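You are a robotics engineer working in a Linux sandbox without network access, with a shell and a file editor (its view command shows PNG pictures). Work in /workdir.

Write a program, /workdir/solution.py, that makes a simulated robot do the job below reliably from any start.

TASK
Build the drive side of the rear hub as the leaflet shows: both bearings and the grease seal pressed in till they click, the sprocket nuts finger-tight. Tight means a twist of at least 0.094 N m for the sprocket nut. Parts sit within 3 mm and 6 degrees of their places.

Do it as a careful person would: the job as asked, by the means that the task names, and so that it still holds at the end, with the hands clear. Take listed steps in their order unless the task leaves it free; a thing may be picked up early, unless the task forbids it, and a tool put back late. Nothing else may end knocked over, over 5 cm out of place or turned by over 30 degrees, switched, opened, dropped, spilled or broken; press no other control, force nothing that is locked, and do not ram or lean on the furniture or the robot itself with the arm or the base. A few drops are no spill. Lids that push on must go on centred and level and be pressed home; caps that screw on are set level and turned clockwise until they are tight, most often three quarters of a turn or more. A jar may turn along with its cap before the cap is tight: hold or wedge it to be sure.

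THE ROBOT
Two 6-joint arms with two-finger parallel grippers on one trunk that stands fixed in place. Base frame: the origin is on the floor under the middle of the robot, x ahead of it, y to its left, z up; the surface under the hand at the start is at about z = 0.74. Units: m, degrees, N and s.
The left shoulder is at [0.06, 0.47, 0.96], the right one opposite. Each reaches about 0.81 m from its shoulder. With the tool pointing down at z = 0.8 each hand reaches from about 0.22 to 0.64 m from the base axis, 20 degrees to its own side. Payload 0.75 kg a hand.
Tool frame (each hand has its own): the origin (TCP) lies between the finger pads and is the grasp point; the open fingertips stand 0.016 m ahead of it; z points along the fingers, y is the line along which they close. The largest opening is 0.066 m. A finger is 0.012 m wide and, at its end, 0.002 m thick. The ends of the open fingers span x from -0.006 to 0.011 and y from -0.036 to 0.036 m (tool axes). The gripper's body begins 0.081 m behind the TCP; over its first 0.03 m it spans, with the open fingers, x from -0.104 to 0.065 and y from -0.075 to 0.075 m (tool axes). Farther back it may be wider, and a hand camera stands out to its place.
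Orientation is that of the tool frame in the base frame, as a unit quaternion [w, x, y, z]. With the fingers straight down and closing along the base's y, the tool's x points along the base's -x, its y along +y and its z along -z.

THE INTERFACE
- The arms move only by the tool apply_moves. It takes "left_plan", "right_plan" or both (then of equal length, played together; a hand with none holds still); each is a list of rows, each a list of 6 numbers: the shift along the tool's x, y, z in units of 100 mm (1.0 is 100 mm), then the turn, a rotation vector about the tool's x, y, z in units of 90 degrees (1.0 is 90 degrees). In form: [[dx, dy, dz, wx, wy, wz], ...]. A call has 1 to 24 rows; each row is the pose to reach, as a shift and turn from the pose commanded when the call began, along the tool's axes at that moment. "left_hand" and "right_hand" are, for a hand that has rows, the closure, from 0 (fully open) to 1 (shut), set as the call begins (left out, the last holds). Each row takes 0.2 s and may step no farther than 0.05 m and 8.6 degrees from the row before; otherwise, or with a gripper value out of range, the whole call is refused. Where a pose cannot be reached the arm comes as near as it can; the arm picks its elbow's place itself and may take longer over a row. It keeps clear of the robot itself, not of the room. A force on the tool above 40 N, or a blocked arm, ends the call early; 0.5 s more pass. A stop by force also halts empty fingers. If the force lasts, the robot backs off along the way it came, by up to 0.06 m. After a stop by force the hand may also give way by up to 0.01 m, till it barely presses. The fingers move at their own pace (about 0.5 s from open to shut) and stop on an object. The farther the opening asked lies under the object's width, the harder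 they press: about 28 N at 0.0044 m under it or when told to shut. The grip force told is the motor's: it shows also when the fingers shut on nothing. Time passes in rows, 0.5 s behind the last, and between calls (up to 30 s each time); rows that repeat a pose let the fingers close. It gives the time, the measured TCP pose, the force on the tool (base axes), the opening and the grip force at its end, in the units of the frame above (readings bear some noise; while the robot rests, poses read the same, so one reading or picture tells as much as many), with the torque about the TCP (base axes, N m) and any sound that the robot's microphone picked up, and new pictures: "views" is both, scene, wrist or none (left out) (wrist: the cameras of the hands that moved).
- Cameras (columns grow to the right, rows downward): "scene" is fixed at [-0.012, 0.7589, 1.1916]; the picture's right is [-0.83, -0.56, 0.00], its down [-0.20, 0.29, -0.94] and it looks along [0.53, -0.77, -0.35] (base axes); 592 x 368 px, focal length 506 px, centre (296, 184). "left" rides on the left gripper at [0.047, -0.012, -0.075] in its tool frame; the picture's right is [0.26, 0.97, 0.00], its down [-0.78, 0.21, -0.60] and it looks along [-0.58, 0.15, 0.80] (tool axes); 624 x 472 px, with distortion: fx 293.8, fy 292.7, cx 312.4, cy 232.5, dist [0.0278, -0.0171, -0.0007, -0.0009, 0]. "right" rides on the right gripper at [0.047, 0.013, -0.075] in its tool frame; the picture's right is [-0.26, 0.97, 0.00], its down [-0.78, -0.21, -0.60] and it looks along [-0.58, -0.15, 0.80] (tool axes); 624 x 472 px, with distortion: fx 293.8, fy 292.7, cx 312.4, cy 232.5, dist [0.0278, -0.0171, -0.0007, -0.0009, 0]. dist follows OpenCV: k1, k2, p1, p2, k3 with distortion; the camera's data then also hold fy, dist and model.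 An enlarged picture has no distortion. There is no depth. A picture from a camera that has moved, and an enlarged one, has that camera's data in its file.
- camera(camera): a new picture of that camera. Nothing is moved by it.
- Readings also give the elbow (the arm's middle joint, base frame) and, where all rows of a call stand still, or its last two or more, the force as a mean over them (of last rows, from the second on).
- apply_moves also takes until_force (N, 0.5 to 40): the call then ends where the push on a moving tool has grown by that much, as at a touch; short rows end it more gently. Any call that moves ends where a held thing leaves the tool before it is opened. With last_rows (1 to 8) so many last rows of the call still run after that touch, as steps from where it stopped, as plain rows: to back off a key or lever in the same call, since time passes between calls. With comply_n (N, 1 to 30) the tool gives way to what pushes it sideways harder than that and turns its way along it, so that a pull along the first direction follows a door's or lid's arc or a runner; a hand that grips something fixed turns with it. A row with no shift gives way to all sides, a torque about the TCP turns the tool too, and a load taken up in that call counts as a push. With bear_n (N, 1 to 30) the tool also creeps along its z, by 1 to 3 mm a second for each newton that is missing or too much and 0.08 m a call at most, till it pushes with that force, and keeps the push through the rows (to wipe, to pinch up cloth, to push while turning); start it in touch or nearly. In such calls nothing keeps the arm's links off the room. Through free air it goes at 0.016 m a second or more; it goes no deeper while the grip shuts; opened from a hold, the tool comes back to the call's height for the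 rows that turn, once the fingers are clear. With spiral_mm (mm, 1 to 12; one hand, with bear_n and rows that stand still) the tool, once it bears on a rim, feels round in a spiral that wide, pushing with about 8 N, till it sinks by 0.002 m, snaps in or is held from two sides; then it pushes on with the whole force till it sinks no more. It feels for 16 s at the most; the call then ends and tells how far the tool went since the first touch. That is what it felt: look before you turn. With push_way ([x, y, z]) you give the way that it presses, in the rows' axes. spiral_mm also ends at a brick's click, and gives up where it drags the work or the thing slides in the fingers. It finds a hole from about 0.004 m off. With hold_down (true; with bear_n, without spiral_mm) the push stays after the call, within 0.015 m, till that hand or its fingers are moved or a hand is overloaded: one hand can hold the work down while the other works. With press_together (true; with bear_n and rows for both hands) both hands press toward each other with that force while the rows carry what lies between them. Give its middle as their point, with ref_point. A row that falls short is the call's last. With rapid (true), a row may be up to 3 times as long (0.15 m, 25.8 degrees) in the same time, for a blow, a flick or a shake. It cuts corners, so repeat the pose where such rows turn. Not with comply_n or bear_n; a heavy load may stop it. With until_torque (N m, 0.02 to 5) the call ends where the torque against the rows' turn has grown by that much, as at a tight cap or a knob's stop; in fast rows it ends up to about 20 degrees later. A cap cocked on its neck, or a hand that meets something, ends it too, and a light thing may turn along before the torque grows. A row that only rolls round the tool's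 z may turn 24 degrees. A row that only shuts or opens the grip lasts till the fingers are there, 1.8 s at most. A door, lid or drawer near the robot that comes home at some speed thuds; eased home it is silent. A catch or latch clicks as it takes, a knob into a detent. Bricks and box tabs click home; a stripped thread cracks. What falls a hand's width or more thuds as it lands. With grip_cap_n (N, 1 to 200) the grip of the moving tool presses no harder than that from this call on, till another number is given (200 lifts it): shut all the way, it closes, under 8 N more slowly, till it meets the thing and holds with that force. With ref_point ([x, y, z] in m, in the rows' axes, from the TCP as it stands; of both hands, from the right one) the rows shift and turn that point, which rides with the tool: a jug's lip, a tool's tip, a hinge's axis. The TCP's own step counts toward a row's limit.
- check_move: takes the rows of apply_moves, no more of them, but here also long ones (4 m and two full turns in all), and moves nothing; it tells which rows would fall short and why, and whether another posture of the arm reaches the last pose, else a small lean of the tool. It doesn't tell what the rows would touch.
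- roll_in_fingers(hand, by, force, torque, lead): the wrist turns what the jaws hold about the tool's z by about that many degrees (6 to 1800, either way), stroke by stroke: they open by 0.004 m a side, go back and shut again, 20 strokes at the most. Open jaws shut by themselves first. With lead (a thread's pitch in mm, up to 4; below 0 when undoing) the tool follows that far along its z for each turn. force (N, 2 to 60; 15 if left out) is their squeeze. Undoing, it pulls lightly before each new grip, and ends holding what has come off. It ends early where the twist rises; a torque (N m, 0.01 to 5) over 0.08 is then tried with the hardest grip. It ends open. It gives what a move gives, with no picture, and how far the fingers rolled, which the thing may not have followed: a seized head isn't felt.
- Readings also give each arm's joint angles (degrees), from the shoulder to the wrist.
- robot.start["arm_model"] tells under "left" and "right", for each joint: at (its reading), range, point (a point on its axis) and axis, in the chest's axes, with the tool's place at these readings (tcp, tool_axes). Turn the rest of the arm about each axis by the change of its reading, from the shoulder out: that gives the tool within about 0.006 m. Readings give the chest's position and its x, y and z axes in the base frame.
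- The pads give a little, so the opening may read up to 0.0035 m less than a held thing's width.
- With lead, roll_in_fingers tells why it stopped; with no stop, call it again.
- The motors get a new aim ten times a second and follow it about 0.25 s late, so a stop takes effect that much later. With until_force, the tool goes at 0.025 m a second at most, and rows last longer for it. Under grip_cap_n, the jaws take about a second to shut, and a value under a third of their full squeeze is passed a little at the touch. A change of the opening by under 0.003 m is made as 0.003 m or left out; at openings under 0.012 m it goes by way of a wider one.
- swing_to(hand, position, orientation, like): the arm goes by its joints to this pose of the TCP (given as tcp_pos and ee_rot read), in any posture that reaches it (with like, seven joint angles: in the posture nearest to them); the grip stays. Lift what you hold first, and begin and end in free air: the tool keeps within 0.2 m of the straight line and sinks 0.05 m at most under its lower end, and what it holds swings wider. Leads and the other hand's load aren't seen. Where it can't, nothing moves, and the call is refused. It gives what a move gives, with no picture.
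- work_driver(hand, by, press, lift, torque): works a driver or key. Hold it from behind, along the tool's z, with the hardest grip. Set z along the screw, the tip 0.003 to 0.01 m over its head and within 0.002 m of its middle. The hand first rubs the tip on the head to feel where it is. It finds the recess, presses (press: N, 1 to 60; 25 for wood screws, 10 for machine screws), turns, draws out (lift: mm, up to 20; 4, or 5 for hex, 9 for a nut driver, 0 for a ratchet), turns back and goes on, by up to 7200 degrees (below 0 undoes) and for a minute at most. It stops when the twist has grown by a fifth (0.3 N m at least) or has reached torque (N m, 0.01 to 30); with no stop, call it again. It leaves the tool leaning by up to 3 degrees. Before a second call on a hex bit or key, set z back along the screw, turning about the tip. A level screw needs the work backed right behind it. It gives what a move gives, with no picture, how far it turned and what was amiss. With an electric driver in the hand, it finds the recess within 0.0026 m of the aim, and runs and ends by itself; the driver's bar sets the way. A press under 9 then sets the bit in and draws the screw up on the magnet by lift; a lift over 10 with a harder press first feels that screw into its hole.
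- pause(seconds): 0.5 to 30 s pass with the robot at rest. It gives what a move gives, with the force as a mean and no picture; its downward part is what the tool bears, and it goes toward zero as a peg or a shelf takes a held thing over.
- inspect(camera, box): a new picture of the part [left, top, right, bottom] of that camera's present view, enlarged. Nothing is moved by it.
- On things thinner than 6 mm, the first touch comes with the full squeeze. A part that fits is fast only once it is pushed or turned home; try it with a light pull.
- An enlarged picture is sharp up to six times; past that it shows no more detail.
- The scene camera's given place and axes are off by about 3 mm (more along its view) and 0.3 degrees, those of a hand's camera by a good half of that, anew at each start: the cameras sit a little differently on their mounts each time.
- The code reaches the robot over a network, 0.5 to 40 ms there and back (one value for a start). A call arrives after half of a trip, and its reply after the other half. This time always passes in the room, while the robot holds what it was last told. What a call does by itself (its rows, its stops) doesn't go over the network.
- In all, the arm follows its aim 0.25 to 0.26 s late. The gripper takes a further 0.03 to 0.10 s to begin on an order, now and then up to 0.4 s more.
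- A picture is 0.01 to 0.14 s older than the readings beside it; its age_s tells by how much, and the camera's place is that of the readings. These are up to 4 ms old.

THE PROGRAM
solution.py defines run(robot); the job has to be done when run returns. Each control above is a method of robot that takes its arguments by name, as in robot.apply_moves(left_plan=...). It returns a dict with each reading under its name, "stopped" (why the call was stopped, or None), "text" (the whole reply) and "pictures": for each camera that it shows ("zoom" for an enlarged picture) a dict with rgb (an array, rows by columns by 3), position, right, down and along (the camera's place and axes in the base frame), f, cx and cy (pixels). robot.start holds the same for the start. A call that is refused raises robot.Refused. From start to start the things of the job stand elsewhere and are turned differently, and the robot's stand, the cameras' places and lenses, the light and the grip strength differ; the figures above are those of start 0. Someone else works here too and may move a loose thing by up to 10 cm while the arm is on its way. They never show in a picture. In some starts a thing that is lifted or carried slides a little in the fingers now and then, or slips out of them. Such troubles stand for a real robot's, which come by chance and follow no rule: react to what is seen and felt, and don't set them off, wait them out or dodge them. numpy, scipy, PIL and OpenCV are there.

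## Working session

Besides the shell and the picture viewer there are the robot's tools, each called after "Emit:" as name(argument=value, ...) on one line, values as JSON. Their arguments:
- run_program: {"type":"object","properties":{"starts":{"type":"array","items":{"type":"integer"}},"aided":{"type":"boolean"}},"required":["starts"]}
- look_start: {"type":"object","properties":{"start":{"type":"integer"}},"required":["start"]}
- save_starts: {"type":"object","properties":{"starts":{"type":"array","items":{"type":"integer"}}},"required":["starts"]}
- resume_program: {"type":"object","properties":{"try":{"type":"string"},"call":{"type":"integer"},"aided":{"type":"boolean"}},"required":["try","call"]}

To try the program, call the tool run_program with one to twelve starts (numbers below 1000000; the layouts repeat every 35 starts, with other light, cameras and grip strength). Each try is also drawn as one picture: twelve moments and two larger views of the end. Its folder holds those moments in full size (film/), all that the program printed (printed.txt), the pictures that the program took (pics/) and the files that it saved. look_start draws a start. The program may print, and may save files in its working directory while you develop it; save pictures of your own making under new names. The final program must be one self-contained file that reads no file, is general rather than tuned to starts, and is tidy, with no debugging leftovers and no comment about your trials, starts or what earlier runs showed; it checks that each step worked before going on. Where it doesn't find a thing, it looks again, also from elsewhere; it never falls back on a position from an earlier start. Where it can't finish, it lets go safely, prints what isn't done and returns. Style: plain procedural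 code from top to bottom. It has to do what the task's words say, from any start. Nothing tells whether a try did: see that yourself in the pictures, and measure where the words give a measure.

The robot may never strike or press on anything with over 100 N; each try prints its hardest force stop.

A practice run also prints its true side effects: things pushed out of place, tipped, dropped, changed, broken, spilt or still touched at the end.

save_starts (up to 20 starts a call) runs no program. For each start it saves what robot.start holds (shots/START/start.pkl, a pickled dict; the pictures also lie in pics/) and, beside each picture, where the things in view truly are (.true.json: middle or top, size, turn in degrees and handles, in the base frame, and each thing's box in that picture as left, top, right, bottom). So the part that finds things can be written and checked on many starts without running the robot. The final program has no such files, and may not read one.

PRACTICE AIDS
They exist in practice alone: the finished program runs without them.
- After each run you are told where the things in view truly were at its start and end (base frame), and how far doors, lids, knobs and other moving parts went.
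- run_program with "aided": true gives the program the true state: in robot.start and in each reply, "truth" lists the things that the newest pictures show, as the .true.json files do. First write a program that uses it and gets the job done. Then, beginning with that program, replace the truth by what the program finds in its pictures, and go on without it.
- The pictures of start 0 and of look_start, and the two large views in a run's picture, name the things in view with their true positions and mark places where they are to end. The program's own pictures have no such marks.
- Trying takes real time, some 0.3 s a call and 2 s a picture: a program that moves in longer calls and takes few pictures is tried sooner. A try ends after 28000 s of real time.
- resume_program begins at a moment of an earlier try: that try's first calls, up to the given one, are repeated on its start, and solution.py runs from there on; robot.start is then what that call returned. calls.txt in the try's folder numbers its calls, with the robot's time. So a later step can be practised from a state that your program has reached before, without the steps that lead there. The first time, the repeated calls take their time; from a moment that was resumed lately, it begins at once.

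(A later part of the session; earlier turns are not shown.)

```bash
cd /workdir && awk '/DONE sleeve/{p=1} p{print} /DONE carrier sim/{p=0}' runs/068_start42/log.txt | grep -v "  !!" | cut -c1-200; echo; awk '/DONE sleeve/{p=1} p{print} /DONE carrier sim/{p=0}' runs/068_start52/log.txt | grep -v "  !!\|     at" | cut -c1-200; cat src/50_arm.py
```

```text
DONE sleeve sim 633 real 1588 call 396
== carrier bearing right [ -81. -154.    0.] t 0 -> [-161. -151.    0.] t 0 cost 0.3 0.3 tilt 27 27 w 40.00000000000001 rise 0
   doubt carrier bearing 0.88 [-161. -151.    6.] -> carrier bearing 0.94 [-161. -150.    6.]
   refound ['carrier bearing [-160.6, -150.4, 6.0] t0 0.94'] sim 682 real 1661 call 429
== carrier right [  45. -185.    0.] t 0 -> [ -26. -156.    0.] t 0 cost 13.9 3.8 tilt 45 45 w 53.8 rise 0
     at ['follow', 'slide', 'pick_up', 'move_part', 'fit_part'] right [0.6146, -0.0408, 0.7922] [34.7, 60.6, 0.0, 53.1, 26.5, 25.0, 139.6] [-8.4, -5.8, 0.4] 0.0534
     at ['follow', 'travel', 'put_on_tray', 'move_part', 'fit_part'] right [0.6142, -0.0414, 0.7922] [34.6, 60.6, 0.0, 53.1, 26.4, 25.4, 139.6] [-7.9, -5.3, -0.6] 0.0534
     at ['follow', 'slide', 'travel', 'put_on_tray', 'move_part'] right [0.6121, -0.0415, 0.7924] [34.6, 60.4, 0.0, 53.0, 26.0, 26.3, 139.7] [-9.0, -4.8, -0.2] 0.0534
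     at ['follow', 'travel', 'put_on_tray', 'move_part', 'fit_part'] right [0.6105, -0.0418, 0.7923] [34.7, 60.4, 0.0, 52.8, 25.2, 27.5, 140.4] [-2.8, -2.0, -0.7] 0.0534
     at ['follow', 'slide', 'travel', 'put_on_tray', 'move_part'] right [0.609, -0.0419, 0.7925] [34.6, 60.2, 0.0, 52.8, 25.7, 28.0, 140.0] [-8.3, -5.9, 0.0] 0.0534
     at ['follow', 'settle', 'settle', 'put_on_tray', 'move_part'] right [0.6071, -0.0417, 0.7935] [34.6, 60.1, 0.0, 52.8, 25.5, 28.7, 140.6] [-10.1, -6.9, 0.4] 0.0534
   refound ['carrier [38.0, -185.7, 20.1] t0 0.88'] sim 727 real 1773 call 467
== carrier right [  38. -186.    0.] t 0 -> [ -26. -156.    0.] t 0 cost 11.6 3.8 tilt 45 45 w 53.8 rise 0
     at ['follow', 'slide', 'pick_up', 'move_part', 'fit_part'] right [0.6089, -0.0415, 0.791] [34.7, 59.8, 0.0, 55.0, 28.7, 24.8, 137.1] [-6.8, -3.6, -0.2] 0.0534
     at ['follow', 'travel', 'put_on_tray', 'move_part', 'fit_part'] right [0.606, -0.0441, 0.7909] [34.7, 59.3, 0.0, 55.4, 27.0, 26.0, 138.5] [-8.6, -5.4, -0.1] 0.0534
   refound ['carrier [-23.2, -156.6, 20.1] t0 0.86'] sim 768 real 1859 call 495
== carrier left [ -23. -157.    0.] t 0 -> [ 0.  0. 69.] t 0 cost 5.3 1.1 tilt 48 48 w 53.8 rise 0
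   in [-1.   0.1 -2.7] [-1.5  1.6 -7. ] 6.0
   rise 1.0 -1.5
   seen carrier 0.93 900 [ 0.3 -0.1  0.7  0.1  0.1 -0.5]
DONE carrier sim 833 real 1946 call 537

DONE sleeve sim 848 real 2053 call 528
== carrier right [  45. -185.    0.] t 0 -> [ 0.  0. 69.] t 0 cost 3.1 4.4 tilt 57 57 w 53.8 rise 0
   in [1.7 0.7 0.1] [-0.4 -1.4  3.4] 6.0
   in [-1.6 -2.3 -9.4] [-1.6 -2.3 -9.5] 6.0
   rise 3.9 -1.5
   seen carrier 0.93 965 [-0.2 -0.4  0.8  0.1 -0.   1.2]
DONE carrier sim 923 real 2154 call 592


# ---------------------------------------------------------------- the arms' geometry
# An arm has two chains: `told` gives poses as the robot reads them, and `true` gives them in the frame of the
# work, whose origin lies on the tray under the hub's spindle.

HANDS = ("left", "right")
LOW_JOINTS = np.array([-120, -60, 12, -165, 14, -166]) * DEG
HIGH_JOINTS = np.array([120, 82.5, 150, 165, 121, 166]) * DEG


def links_of(chain, joints):
    """Elbow, wrist, tool pose and joint axes. The joints are waist, shoulder, elbow, forearm, wrist and hand."""
    waist, shoulder, elbow, forearm, wrist, hand = np.moveaxis(joints + chain.offsets, -1, 0)
    plane = chain.axes @ spin(2, waist)
    upper, lower = plane @ spin(1, shoulder), plane @ spin(1, shoulder + elbow)
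    rolled = lower @ spin(2, forearm)
    tool = np.zeros(plane.shape[:-2] + (4, 4))
    tool[..., :3, :3] = rolled @ spin(1, wrist) @ spin(2, hand)
    at_elbow = chain.shoulder + chain.lengths[0] * upper[..., 2]
    at_wrist = at_elbow + chain.lengths[1] * lower[..., 2]
    tool[..., :3, 3] = at_wrist + chain.lengths[2] * tool[..., :3, 2]
    tool[..., 3, 3] = 1
    axes = np.stack([plane[..., 2], plane[..., 1], plane[..., 1], lower[..., 2], rolled[..., 1], tool[..., :3, 2]], -2)
    return at_elbow, at_wrist, tool, axes


def tool_at(chain, joints):
    return links_of(chain, joints)[2]


def jacobian(chain, joints, point=None):
    """Shift (of the TCP or another point of the hand) and turn per turn of each joint."""
    elbow, wrist, tool, axes = links_of(chain, joints)
    pivots = np.array([chain.shoulder, chain.shoulder, elbow, wrist, wrist, wrist])
    return np.c_[np.cross(axes, (tool[:3, 3] if point is None else point) - pivots), axes].T


def joints_for(chain, tools):
    """The joint angles for any array of tool poses; out of reach they leave the joints' ranges."""
    upper, lower, hand = chain.lengths
    reach = (tools[..., :3, 3] - hand * tools[..., :3, 2] - chain.shoulder) @ chain.axes
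    waist = np.arctan2(reach[..., 1], reach[..., 0])
    elbow = np.arccos(np.clip(((reach ** 2).sum(-1) - upper ** 2 - lower ** 2) / (2 * upper * lower), -1, 1))
    shoulder = (np.arctan2(np.hypot(reach[..., 0], reach[..., 1]), reach[..., 2])
                - np.arctan2(lower * np.sin(elbow), upper + lower * np.cos(elbow)))
    rest = np.swapaxes(chain.axes @ spin(2, waist) @ spin(1, shoulder + elbow), -1, -2) @ tools[..., :3, :3]
    return np.stack([waist, shoulder, elbow, np.arctan2(rest[..., 1, 2], rest[..., 0, 2]),
                     np.arccos(np.clip(rest[..., 2, 2], -1, 1)), np.arctan2(rest[..., 2, 1], -rest[..., 2, 0])],
                    -1) - chain.offsets


def joint_margin(joints):
    """How far the joints are from their ends; a degree at the shoulder, with its long lever, counts for more."""
    return (np.minimum(joints - LOW_JOINTS, HIGH_JOINTS - joints) * [1, 3, 1, 1, 1, 1]).min(-1)


def read_pose(reply, hand):
    w, x, y, z = reply[hand + "_ee_rot"]
    return pose_of(reply[hand + "_tcp_pos"], Rotation.from_quat([x, y, z, w]).as_matrix())


def new_arm(start, hand):
    model = start["arm_model"][hand]
    points = np.array(model["point"] + [model["tcp"]])[[1, 3, 5, 7]] + start["chest position"]
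    told = SimpleNamespace(axes=np.eye(3), shoulder=points[0], offsets=np.zeros(6),
                           lengths=np.linalg.norm(np.diff(points, axis=0), axis=1))
    joints = joints_for(told, pose_of(points[-1], Rotation.from_matrix(np.array(model["tool_axes"]).T).as_matrix()))
    signs = np.sign((links_of(told, joints)[3] * np.delete(model["axis"], 2, 0)).sum(1))
    return SimpleNamespace(hand=hand, told=told, true=SimpleNamespace(**vars(told)), signs=signs,
                           zeros=joints - signs * np.delete(model["at"], 2) * DEG)


def read_joints(arm, reply):
    """The joint angles, refined by the finer reading of the tool's pose."""
    joints = arm.zeros + arm.signs * np.delete(reply[arm.hand + "_joint angles"], 2) * DEG
    weights = np.r_[np.ones(3) / (0.1 * MM), np.ones(3) / (0.05 * DEG)]
    slopes = jacobian(arm.told, joints) * weights[:, None]
    miss = step_between(tool_at(arm.told, joints), read_pose(reply, arm.hand)) * weights
    return joints + np.linalg.solve(slopes.T @ slopes + np.eye(6) / (0.035 * DEG) ** 2, slopes.T @ miss)
```

```bash
cd /workdir; wc -l src/*.py; cat src/72_finding.py src/75_planning.py
```

```text
   101 src/10_geometry.py
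   192 src/20_shapes.py
    42 src/30_hand_shape.py
   189 src/40_vision.py
    83 src/45_parts.py
    80 src/50_arm.py
   268 src/60_motion.py
   168 src/70_looking.py
   264 src/72_finding.py
   243 src/75_planning.py
   357 src/80_handling.py
   141 src/85_nuts.py
   200 src/90_job.py
  2328 total


# ---------------------------------------------------------------- finding the loose parts

# Per paint: weights on the logarithms of red, green and blue that make it stand out, by how much it has to, and
# the parts that it may belong to.
PAINTS = {"red": ((1, -1, 0), 0.17, ("hub bearing", "seal")),
          "yellow": ((0.5, 0.5, -1), 0.3, ("nut", "sleeve", "driver")),
          "blue": ((-1, 0, 1), 0.16, ("carrier bearing", "collar")),
          "green": ((-1, 1, 0), 0.12, ("O-ring",)),
          "dark": ((-1 / 3,) * 3, 0.22, ("rubber", "tube", "collar")),
          "bright": ((1 / 3,) * 3, 0.2, ("collar",))}
# The angles about their y axis by which parts may have fallen over.
FALLS = {"tube": (90,), "collar": (90,), "sleeve": (106, 180), "nut": (90, 180), "rubber": (-90, -180)}
# The large parts show as circles: radius, height, and whether the edges there run along the circle or across it.
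CIRCLES = {"sprocket": ((27.7, 14, 1), (68.5, 14, -1)), "carrier": ((62.5, 21, 1), (26.9, 38.4, 1), (20.2, 38.7, 1))}
PATCHES = [np.array([x, y, 0]) for k, y in enumerate((-0.36, -0.175, 0, 0.175, 0.35))
           for x in (-0.175, -0.025, 0.125)[::1 - 2 * (k % 2)]]


def tints_of(view, pixels):
    return np.log(sample(view.rgb, pixels).astype(np.float32) + 8)


def blobs_in(view, centre, reach, keenness):
    """Small patches of colour within reach of a point on the tray, as (paint, place), strongest first."""
    steps = np.arange(-reach - 50 * MM, reach + 50 * MM, MM)
    ground = centre + np.stack(np.meshgrid(steps, steps, [0], indexing="ij"), -1)[:, :, 0]
    pixels = pixels_of(view, ground)
    tints, seen = cv2.GaussianBlur(tints_of(view, pixels), (0, 0), 0.8), in_sight(view, pixels)
    wanted = seen & (np.abs(ground - centre).max(-1) < reach) & (ground[..., 0] > TABLE_EDGE - 10 * MM)
    wanted &= (ground[..., 0] < 185 * MM) | (keenness > 1)
    blobs = []
    for paint, (weights, least, _) in PAINTS.items():
        tint = tints @ np.float32(weights)
        plain = np.max([cv2.morphologyEx(tint, cv2.MORPH_OPEN, np.ones(size)) for size in ((47, 47), (1, 95), (95, 1))], 0)
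        strength = cv2.GaussianBlur((tint - plain) * seen, (0, 0), 3.5) * keenness / least
        peaks = wanted & (strength > 1) & (strength == cv2.dilate(strength, np.ones((21, 21))))
        blobs += [(value, paint, place) for value, place in zip(strength[peaks], ground[peaks])]
    return [blob[1:] for blob in sorted(blobs, key=lambda blob: -blob[0])]


def circles_in(view, name, centre, reach):
    """The free place within reach of a point that best shows the circles of a large part, and how well."""
    steps, radial = np.arange(-reach, reach, 3 * MM), spin(2, np.arange(0, 360, 11.25) * DEG)[:, :, 0]
    places, scores = centre + np.stack(np.meshgrid(steps, steps, [0]), -1).reshape(-1, 3), 0.0
    for radius, height, sign in CIRCLES[name]:
        points = places[:, None] + (radius * radial + height * UP) * MM
        pixels, normals = drawn(view, points, np.cross(UP, radial), ORIGIN)
        scores += sign * agreement(view, pixels, normals, 2).mean(1) / len(CIRCLES[name])
    order = np.argsort(-scores)[:300]
    best = order[covered(obstacles()[1:], places[order] + UP * 30 * MM, view.pose[:3, 3]).argmin()]
    return places[best], scores[best]


def covered(bodies, points, eye):
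    """Which points an eye cannot see for these bodies."""
    return np.any([hidden_by(solids, carry(inverse(pose), points), carry(inverse(pose), eye))
                   for solids, pose in bodies], 0)


def has_its_paint(view, name, pose):
    """Whether a part that lay so would stand out from its surroundings in its own colour."""
    kind, middle, eye = KINDS[name], middle_of(name, pose), view.pose[:3, 3]
    paints = [paint for paint, (_, _, names) in PAINTS.items() if name in names]
    if not paints:
        return True
    steps = np.linspace(-1, 1, 40) * (kind.reach + 4 * MM)
    points = middle + np.stack(np.meshgrid(steps, steps, [0.0]), -1).reshape(-1, 3) @ view.pose[:3, :3].T
    points = points[in_sight(view, pixels_of(view, points)) & ~covered(obstacles()[1:], points, eye)]
    own = covered([(kind.solids, pose)], 2 * points - eye, eye)
    if own.sum() < 20 or own.all():
        return False
    weights, least, _ = PAINTS[paints[-1]]
    tints = tints_of(view, pixels_of(view, points))
    if paints == ["dark"] and np.ptp(np.median(tints[own], 0)) > 0.4:
        return False
    steel = name in ("hub bearing", "carrier bearing", "collar")
    contrast = np.quantile(tints[own] @ weights, 0.75 if steel else 0.4) - np.median(tints[~own] @ weights)
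    return contrast > (-0.1 if name == "collar" else least)


def ground_under(points):
    """The height of the table, the tray or the work under each point; their very edges don't count."""
    ground = floor_under(points, -1.5 * MM)
    for solids, pose in [(TRAY + PROPS, ORIGIN)] + [(KINDS[thing.kind].solids, thing.pose) for thing in cell.things
                                                    if thing.placed]:
        for solid in solids:
            hull = carry(pose, solid.points)[:, :2]
            near = np.flatnonzero(np.all((points[:, :2] > hull.min(0)) & (points[:, :2] < hull.max(0)), 1))
            if len(near):
                above = carry(inverse(pose), points[near] * [1, 1, 0] + UP)
                ground[near] = np.maximum(ground[near], 1 - first_hit(solid, above, np.tile(-pose[2, :3], (len(near), 1))))
    return ground


def grounded(view, name, pose):
    """Slide a part along the line of sight to where it rests on what is under it."""
    ray = middle_of(name, pose) - view.pose[:3, 3]
    points = carry(pose, KINDS[name].skin)
    points = points[:, None] + np.array([[1, 1, 0], [-1, -1, 0], [1, -1, 0], [-1, 1, 0]]) * MM
    gaps = points[:, 0, 2] - ground_under(points.reshape(-1, 3)).reshape(-1, 4).min(1)
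    return shifted(pose, -ray / ray[2] * gaps.min())


def lying(name, fall):
    """The rotation of a part that has fallen over by so many degrees; a nut falls on one of its flats."""
    return spin(1, fall * DEG) @ spin(2, 30 * DEG * (name == "nut"))


def lies_of(name, fine):
    """The rotations in which a part can lie on a flat top, for each side that it can lie on."""
    kind = KINDS[name]
    upright = spin(2, np.arange(0, 360 / kind.folds, fine) * DEG if kind.folds else [0.0])
    anyhow = spin(2, np.arange(0, 180 if kind.flips else 360, fine) * DEG)
    return [upright] + [(upright if abs(fall) == 180 else anyhow) @ lying(name, fall) for fall in FALLS.get(name, ())]


def leans_at(name, place):
    """The rotations in which a part can lean over a step in the ground at a place."""
    around = spin(2, np.arange(0, 360, 15) * DEG)[:, :, 0]
    heights = ground_under(place + around * (KINDS[name].reach + 4 * MM))
    if name in CIRCLES or np.ptp(heights) < 3 * MM:
        return []
    axis = unit(np.cross(heights @ around, UP))
    return [[turn(axis * lean * DEG) @ upright for upright in lies_of(name, 15)[0] for lean in (15, 27, 40)]]


def recognise(view, name, place, doubt):
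    """The best fit of a part that rests at the height of a place, its middle within `doubt` of the sight line to it."""
    kind, screens, eye = KINDS[name], obstacles(), view.pose[:3, 3]
    scale = view.focal[0] / np.linalg.norm(place - eye)

    def best_of(rotations, tilt):
        poses = []
        for rotation in rotations:
            height = -((kind.skin - UP * kind.height / 2) @ rotation[2]).min()
            middle = on_level(view, pixels_of(view, place), place[2] + height)[0]
            poses.append(pose_of(middle, rotation) @ pose_of(-UP * kind.height / 2))

        def firm_for(pose):
            return firmness(np.array([8, 8, 4]) * MM, np.array([tilt, tilt, 12]) * DEG,
                            pivot=middle_of(name, pose) - pose[:3, 3])
        return best_fit(view, kind.solids, poses, firm_for, screens, doubt * scale, 3, 50 if doubt > 0.5 * kind.reach else 120)

    fine, tilt = (3, 3) if name in CIRCLES else (10, 1)
    found = best_of(lies_of(name, fine)[0], tilt)
    for rotations, tilt in [(lies, 1) for lies in lies_of(name, fine)[1:]] + [(leans, 10) for leans in leans_at(name, place)]:
        if found.share < 0.93:
            other = best_of(rotations, tilt)
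            found = other if other.evidence > found.evidence + 0.015 * tilt * abs(found.evidence) else found
    found.kind, found.pose, found.placed = name, grounded(view, name, found.pose), False
    if found.count < 40 or not has_its_paint(view, name, found.pose):
        found.share, found.evidence = 0.0, -1.0
    return found


def gap_between(thing, other):
    points = carry(inverse(other.pose) @ thing.pose, KINDS[thing.kind].skin)
    return min(distance_to(solid, points).min() for solid in KINDS[other.kind].solids)


def overlaps(thing, others):
    """Whether a part would take up the room of one of some others."""
    return any(np.linalg.norm(middle_of(thing.kind, thing.pose) - middle_of(other.kind, other.pose)) < 8 * MM
               or gap_between(thing, other) < -3 * MM for other in others)


def missing():
    """The kinds of which not every part is known."""
    return [name for name in KINDS if sum(thing.kind == name for thing in cell.things) < {"rubber": 4, "nut": 4}.get(name, 1)]


def sight_onto(view, place):
    """Where the line of sight to a place meets the table, the tray or a known thing, and whether it is a thing."""
    eye = view.pose[:3, 3]
    way = on_level(view, pixels_of(view, place), floor_under(place))[0] - eye
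    hits = [first_hit(solid, carry(inverse(pose), eye[None]), (way @ pose[:3, :3])[None])[0]
            for solids, pose in obstacles() for solid in solids]
    return eye + way * min(1.0, *hits), min(hits[len(TRAY + PROPS):]) < 1


def search_large(arm, centre):
    """Look round a point for the sprocket and the carrier, and from close by at what may be them."""
    view = look(arm)
    for name in sorted(set(CIRCLES) & set(missing())):
        place, score = circles_in(view, name, centre, 0.18)
        if score > 0.18 and look_down_on(arm, place, 0.26):
            close = look(arm, place + UP * 15 * MM, 0.095)
            place = circles_in(close, name, place, 0.02)[0]
            adopt(recognise(close, name, grounded(close, name, pose_of(place))[:3, 3], 4 * MM), 0.6)


def identify(arm, rough, names=()):
    """Tell from an enlarged picture what lies where a part was roughly found, and how."""
    middle, kind = middle_of(rough.kind, rough.pose), KINDS[rough.kind]
    view = look(arm, middle, kind.reach + 12 * MM)
    under = on_level(view, pixels_of(view, middle), carry(rough.pose, kind.skin)[:, 2].min())[0]
    rivals = [name for name in KINDS if name in names or 0.7 < KINDS[name].reach / kind.reach < 1.4]
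    return max((recognise(view, name, under, 0.4 * kind.reach) for name in rivals), key=lambda each: each.evidence)


def search_patch(arm, centre, hopes, keenness):
    """Add to the hopes what looks like a missing small part round a point. A keen search also looks on top of things."""
    view = look(arm, centre, 0.125)
    for paint, place in blobs_in(view, centre, 0.1, keenness):
        names, likely = PAINTS[paint][2], [hope for hope in hopes if hope.share > 0.75]
        place, on_thing = sight_onto(view, place)
        if on_thing and keenness == 1 or likely and covered([(KINDS[hope.kind].solids, hope.pose) for hope in likely],
                                                            place[None], view.pose[:3, 3])[0]:
            continue
        fits = [recognise(view, name, place, 0.9 * KINDS[name].reach) for name in names if name in missing()]
        rough = max(fits, key=lambda found: found.evidence, default=None)
        if rough and rough.share > 0.45 and not overlaps(rough, cell.things + likely):
            found = identify(arm, rough, names)
            if not adopt(found, 0.88) and found.share > 0.55:
                hopes.append(found)


def adopt(found, least):
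    """Take a fit for a missing part if it is good enough and there is room for it. Tells whether it was taken."""
    good = found.share > least and found.kind in missing() and not overlaps(found, cell.things)
    if good:
        cell.things.append(found)
    return good


def arm_for(place):
    return min(cell.arms, key=lambda arm: np.linalg.norm(arm.true.shoulder - place) + 0.08 * arm.parked)


def search(names, places, keenness, slant=0.0):
    """Look round these places in turn until no part of these kinds is missing. What is left in doubt is then looked
    at from close by."""
    hopes = []
    for centre in places:
        wanted, arm = set(missing()) & set(names), arm_for(centre)
        if wanted & set(CIRCLES) and look_down_on(arm, centre, 0.3, slant):
            search_large(arm, centre)
        if wanted - set(CIRCLES) and look_down_on(arm, centre, 0.3, slant):
            search_patch(arm, centre, hopes, keenness)
    for hope in sorted(hopes, key=lambda each: -each.share):
        if hope.kind in missing() and not overlaps(hope, cell.things):
            middle = middle_of(hope.kind, hope.pose)
            arm = arm_for(middle)
            close = identify(arm, hope) if look_down_on(arm, middle, 0.18, 20 * DEG) else hope
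            print('   doubt', hope.kind, round(hope.share, 2), np.round(middle / MM), '->', close.kind, round(close.share, 2), np.round(middle_of(close.kind, close.pose) / MM))  #D
            adopt(close if close.share > hope.share - 0.1 else hope, 0.62 if close.share > 0.5 else 0.8)


def search_again(names, near):
    """Look for missing parts of these kinds from some places outward, and then once more from other sides."""
    patches = sorted(PATCHES, key=lambda patch: np.linalg.norm(patch - near[0]))
    for places in ([place * [1, 1, 0] for place in near], patches[:4], patches[4:]):
        search(names, places, 1.2)
    search(names, [patch + np.array([20, 50, 0]) * MM for patch in patches], 1.7, 25 * DEG)


def find_again(thing):
    """Forget where a part and those that touch it were, and look there and wherever it may have left the hand."""
    near, cell.mishaps = [middle_of(thing.kind, thing.pose)] + cell.mishaps[:2], []
    lost = [other for other in cell.things if other is thing or not other.placed and gap_between(thing, other) < 6 * MM]
    cell.things = [other for other in cell.things if not any(other is each for each in lost)]
    search_again([other.kind for other in lost], near)


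# ---------------------------------------------------------------- choosing an arm, a grip and places to regrip

TIP = np.array([2.5, 0, 16]) * MM
TOES = TIP + np.array([[-6, 0, 0], [6, 0, 0]]) * MM
SLACK = 8 * MM
REGRIP = 5.0


def pinches(width, toes, bites=(6,), middle=(0, 0), across=90, tilts=range(-60, 61, 3), cost=0.0, frame=ORIGIN):
    """Grips as (tool pose in the part's frame, width, cost). The jaws close along the bearing `across`, their
    lowest corner is at a height in `toes`, and their tips reach `bites` past the middle; the first of each is best."""
    grips = []
    for tilt, roll, toe, bite in itertools.product(tilts, (0, 180), toes, bites):
        axes = spin(2, (across - 90) * DEG) @ spin(1, (180 - tilt) * DEG) @ spin(2, roll * DEG)
        anchor = TIP - UP * bite * MM
        place = np.r_[np.array(middle) * MM, toe * MM - ((TOES - anchor) @ axes[2]).min()]
        grips.append((frame @ pose_of(place - axes @ anchor, axes), width * MM,
                      cost + 0.5 * toes.index(toe) + 0.5 * bites.index(bite)))
    return grips


def upside_down(kind):
    return pose_of(UP * KINDS[kind].height, np.diag([-1.0, 1, -1]))


def grips_for(kind):
    level, steep = range(0, 61, 3), range(0, 91, 3)
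    if kind == "tube":
        return pinches(19.5, (32, 17), (6, 3.5), tilts=steep)
    if kind in ("hub bearing", "carrier bearing"):
        return pinches(2 * KINDS[kind].radius / MM, (4.8,), (6.5,), tilts=level)
    if kind == "seal":
        return pinches(40, (2.8,), (6.5,), tilts=level) + pinches(7.6, (1.5,), (3,), (0, 16.2), tilts=level, cost=6)
    if kind == "collar":
        return pinches(24, (9.5, 3), (6, 3.5), tilts=steep)
    if kind == "O-ring":
        rolled = [pose_of(np.array([-25, 0, 1.5]) * MM, spin(1, -roll * DEG)) for roll in (20, 25, 30, 35)]
        return (pinches(4, (1,), (3,), middle=(0, 25), tilts=range(-45, 46, 3), cost=1)
                + sum((pinches(4, (-0.6,), (0,), across=0, tilts=[0], frame=frame) for frame in rolled), []))
    if kind == "sleeve":
        return (pinches(16.6, (4.2,), (6, 3), tilts=steep)
                + pinches(23, (8,), (3,), tilts=steep, cost=1, frame=upside_down(kind)))
    if kind == "nut":
        return pinches(13, (2.6,), (2.5, 5), tilts=steep) + sum((
            pinches(15, (2.2,), (2.5, 1), across=0, tilts=steep, cost=2, frame=frame)
            for frame in (ORIGIN, upside_down(kind))), [])
    if kind == "carrier":
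        return sum((pinches(53.8, (24,), (7,), across=across, tilts=level) for across in range(0, 90, 10)), [])
    if kind == "sprocket":
        return sum((pinches(44.5, (toe,), (6.5,), 50 * heading(across * DEG)[:2], across, cost=cost)
                    for toe, tooth, cost in ((-2, 0, 0), (0.9, 0.5, 8)) for across in (np.arange(17) + tooth) * 360 / 34), [])
    on_end = pose_of(np.array([-13.55, 0, 10.5]) * MM, spin(1, 90 * DEG))
    return sum((pinches(27.5, (11, 3), middle=(0.2, side * 8), across=0)
                + pinches(34.3, (13,), middle=(0, side * 23.4), cost=5)
                + pinches(19, (13,), middle=(0, side * 11), across=0, cost=1, frame=on_end)
                + pinches(27.5, (11,), middle=(-0.2, side * 8), across=0, cost=1, frame=upside_down(kind))
                for side in (-1, 1)), [])


def prepare_grips():
    for name in set(KINDS) - {"hub", "driver"}:
        kind = KINDS[name]
        kind.grips, kind.widths, kind.costs = map(np.array, zip(*grips_for(name)))
        count = kind.folds or 24
        turns = [pose_of(rotation=spin(2, k * 2 * math.pi / count)) for k in range(count)]
        kind.turns = np.array(turns + [upside_down(name) @ each for each in turns if kind.flips])


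def posture_cost(arm, tools, widths):
    """How awkward each tool pose is for an arm, more so if one like it has failed; infinite if it is out of reach
    or down on the table."""
    cost = np.full(tools.shape[:-2], np.inf)
    fair = tools[..., 2, 2] < -0.4
    tools, widths = tools[fair], np.broadcast_to(widths, fair.shape)[fair]
    joints = joints_for(arm.true, tools)
    toes = np.vstack([TOES, TOES]) + np.multiply.outer(widths / 2 + SLACK / 2 + 2 * MM, np.outer([1, 1, -1, -1], [0, 1, 0]))
    toes = toes @ np.swapaxes(tools[:, :3, :3], 1, 2) + tools[:, None, :3, 3]
    body = (tools[:, 2, :3] @ BODY_BALLS[:, :3].T + tools[:, 2, 3:] - BODY_BALLS[:, 3]).min(1)
    margin = joint_margin(joints)
    good = (margin > 4 * DEG) & (body > TABLE + 2 * MM) & ((toes[..., 2] - floor_under(toes, 1 * MM)).min(1) > 0.8 * MM)
    sight = tools[:, 2, :3] @ unit(TIP - arm.mount[:3, 3])
    awkward = (1.5 * (1 - tools[:, 2, 2] ** 2) + 5 * np.maximum(0, 0.68 + tools[:, 2, 2]) + 4 * tools[:, 2, 1] ** 2
               + 1.5 * (1 - sight ** 2) + 6 * np.maximum(0, 0.5 + sight)
               + np.maximum(0, 1 - margin / (14 * DEG)) + 3 * np.maximum(0, 1 - (joints[:, 2] - 16 * DEG) / (36 * DEG)) ** 2)
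    for failed in cell.failures:
        alike = (tools[:, :3, :3] * failed[:3, :3]).sum((1, 2)) > 2.85
        awkward += 1.5 * (alike & (np.linalg.norm(tools[:, :3, 3] - failed[:3, 3], axis=1) < 20 * MM))
    cost[fair] = np.where(good, awkward, np.inf)
    return cost


def site_of(thing, pose, drop=0.0, toll=0.0, place=None, climb=55 * MM):
    """A pose in which a part can rest, with the cost of each arm, turn of the part and grip there. It is come to from
    `climb` above, and may be let go up to `drop` above it. A site on the work has its `place` there."""
    kind = KINDS[thing.kind]
    tools = pose @ kind.turns[:, None] @ kind.grips
    cost = np.stack([posture_cost(arm, tools, kind.widths) for arm in cell.arms])
    for arm, costs in zip(cell.arms, cost):
        strain = strain_on(arm, joints_for(arm.true, tools[np.isfinite(costs)]), thing)
        costs[np.isfinite(costs)] += (2000 if place is None else 30) * np.maximum(0, strain / STALL - 0.87) ** 2
    return SimpleNamespace(pose=pose, drop=drop, place=place, climb=climb, cost=cost + toll, checked=np.isinf(cost),
                           rise=np.zeros(cost.shape, np.float32))


def way_up(tool):
    """The way in which open jaws leave a part: as near to upward as their faces allow."""
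    return unit(UP - tool[..., :3, 1] * tool[..., 2:3, 1])


def check_site(thing, site, side, turns, grips):
    """Find out how low the open hand can go there, and raise the costs by how tight it is."""
    kind, arm = KINDS[thing.kind], cell.arms[side]
    held, balls = kind.turns[turns] @ kind.grips[grips], hand_cloud(kind.widths[grips] + SLACK)
    roomy = balls + np.multiply.outer(np.minimum(0.12 * (TIP[2] - balls[..., 2]), 10 * MM), [0, 0, 0, 1])
    others = obstacles(thing)

    def room(which, rise, cloud, bodies, floor=True):
        moved = site.pose @ held[which]
        moved[:, :3, 3] += (UP if site.drop else way_up(moved)) * np.reshape(rise, (-1, 1))
        joints = joints_for(arm.true, moved)
        return np.where(joint_margin(joints) > 2 * DEG, room_for(arm, joints, cloud[which], bodies, 3 * MM, floor), -1)

    rise = np.full(len(held), np.inf)
    left = np.flatnonzero(room(slice(None), 0, balls, [(kind.solids, site.pose)]) > 0.8 * MM)
    for height in np.arange(0, site.drop + 0.1 * MM, 2 * MM):
        if len(left):
            clear = room(left, height, balls, others) > 1.2 * MM
            rise[left[clear]], left = height, left[~clear]
    extra, fair = rise * 100, np.flatnonzero(np.isfinite(rise))
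    for height in (9 * MM, 20 * MM, 35 * MM, 55 * MM, site.climb):
        if len(fair):
            clear = room(fair, np.maximum(height, rise[fair] + min(height, 35 * MM)), balls, others) > 1.2 * MM
            extra[fair[~clear]], fair = np.inf, fair[clear]
    if len(fair):
        extra[fair] += 0.3 * np.maximum(0, 3 - room(fair, rise[fair], roomy, others, floor=False) / MM)
    site.cost[side, turns, grips] += extra
    site.rise[side, turns, grips], site.checked[side, turns, grips] = rise, True


def cheapest_way(thing, start, goals, relays):
    """The moves (arm's side, grip, site from, site to) that bring a part to one of its goals, and their cost."""
    kind, sites = KINDS[thing.kind], [start] + relays + goals
    least = np.array([site.cost.min(1) for site in sites]) + kind.costs / 2
    while True:
        to_go = [np.where(np.arange(len(sites)) > len(relays), 0.0, np.inf)]
        for _ in range(4 if relays else 1):
            onward = (least + to_go[-1][:, None, None]).min(0)
            to_go.append(np.minimum(to_go[-1], (least + onward).min((1, 2)) + REGRIP))
        if np.isinf(to_go[-1][0]):
            return [], np.inf
        moves, here, sure = [], 0, True
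        for rest in to_go[-2::-1]:
            if here <= len(relays):
                totals = least[here] + least + rest[:, None, None]
                there, side, grip = np.unravel_index(totals.argmin(), totals.shape)
                moves.append((side, grip, sites[here], sites[there]))
                for end, other in ((here, there), (there, here)):
                    site = sites[end]
                    hope = np.where(site.checked[side], np.inf, site.cost[side] + least[other, side] + kind.costs / 2)
                    if np.isfinite(hope[site.cost[side, :, grip].argmin(), grip]):
                        best = np.argsort(hope, axis=None)[:min(40, np.isfinite(hope).sum())]
                        check_site(thing, site, side, *np.unravel_index(best, hope.shape))
                        least[end], sure = site.cost.min(1) + kind.costs / 2, False
                here = there
        if sure:
            return moves, to_go[-1][0]


def easiest_of(thing, tools, gaps, tolls, most):
    """The arm and the number of the least awkward of some tool poses that the hand can come down to, or None."""
    costs = np.array([posture_cost(arm, tools, gaps) + tolls + 0.7 * arm.parked for arm in cell.arms])
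    order = np.argsort(costs, axis=None)[:min(most, np.isfinite(costs).sum())]
    for side, k in np.array(np.unravel_index(order, costs.shape)).T:
        arm, balls = cell.arms[side], hand_cloud(np.broadcast_to(gaps, len(tools))[k])
        path = joints_for(arm.true, np.array([shifted(tools[k], UP * rise * MM) for rise in (0.5, 12, 25, 45)]))
        if joint_margin(path).min() > 0 and room_for(arm, path, balls, obstacles(thing), 3 * MM).min() > 0.8 * MM:
            return arm, k
    return None


def rested(kind, rotation, spot):
    """The pose of a part that is turned so and touches the tray or the table with its middle over a spot."""
    pose = pose_of(np.r_[spot[:2], 0], rotation) @ pose_of(-UP * kind.height / 2)
    points = carry(pose, kind.skin)
    return shifted(pose, -UP * (points[:, 2] - floor_under(points)).min())


def free_spots(thing, count):
    """Places on the tray with room for a part, far from each other and best near to both arms. The thin sprocket may
    hang over the edge, where the fingers get past its underside."""
    kind = KINDS[thing.kind]
    inset = 13 * MM if thing.kind == "sprocket" else min(kind.reach + 8 * MM, 44 * MM)
    (x0, y0), (x1, y1) = SLAB[0].corners.min(0) + inset, SLAB[0].corners.max(0) - inset
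    spots = np.stack(np.meshgrid(np.arange(x0, x1, 10 * MM), np.arange(y0, y1, 10 * MM), [0.0]), -1).reshape(-1, 3)
    column = np.array([3, 12, 21, 50])[:, None] * MM * UP
    room = np.full(len(spots), 0.1)
    for solids, pose in obstacles(thing):
        for solid in solids:
            near = np.linalg.norm(spots - carry(pose, solid.points).mean(0), axis=1) < 0.25
            points = carry(inverse(pose), (spots[near, None] + column).reshape(-1, 3))
            room[near] = np.minimum(room[near], distance_to(solid, points).reshape(-1, len(column)).min(1))
    room -= kind.radius
    farthest = np.max([np.linalg.norm(spots - arm.true.shoulder, axis=1) for arm in cell.arms], 0)
    worth, chosen = np.where(room > 5 * MM, 3 * np.minimum(room, 30 * MM) - farthest, -np.inf), []
    while len(chosen) < count and np.isfinite(worth.max()):
        chosen.append(spots[worth.argmax()])
        worth[np.linalg.norm(spots - chosen[-1], axis=1) < 45 * MM] = -np.inf
    return chosen


def tray_sites(thing, fall):
    """Sites on free spots of the tray for a part that is tipped over by so many degrees."""
    kind, on_side = KINDS[thing.kind], fall % 180 != 0
    yaws = range(0, 360, 30) if on_side else range(0, 360 // kind.folds, 20) if kind.folds else [0]
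    return [site_of(thing, rested(kind, spin(2, yaw * DEG) @ lying(thing.kind, fall), spot), toll=1.0 * on_side)
            for spot in free_spots(thing, 5 if on_side else 10) for yaw in yaws]


def falls_of(thing):
    """The lies that a part has gone through, from upright to its present one."""
    falls, cosine = (0,) + FALLS.get(thing.kind, ()), np.clip(thing.pose[2, 2], -1, 1)
    tilt = math.acos(abs(cosine) if KINDS[thing.kind].flips else cosine) / DEG
    return falls[:1 + np.abs(np.abs(falls) - tilt).argmin()]


def way_out(thing):
    """The shortest level shift that takes a part out from under any loose one that hangs over it."""
    points, ways = carry(thing.pose, KINDS[thing.kind].skin), spin(2, np.arange(0, 360, 20) * DEG)[:, :, 0]
    loose = obstacles(thing, *[other for other in cell.things if other.placed])[1:]

    def room(shifts, bodies):
        return clearance(points + shifts[:, None], np.zeros(len(points)), bodies, 3 * MM)

    for length in np.arange(0, 61, 4) * MM:
        above = np.min([room(ways * length + UP * rise * MM, loose) for rise in (4, 8, 12, 18)], 0)
        if above.max() > (2.5 if length else -0.5) * MM:
            return ways[above.argmax()] * length
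        ways = ways[room(ways * (length + 4 * MM), obstacles(thing)) > -0.5 * MM]
        if not len(ways):
            break
    return np.zeros(3)
```

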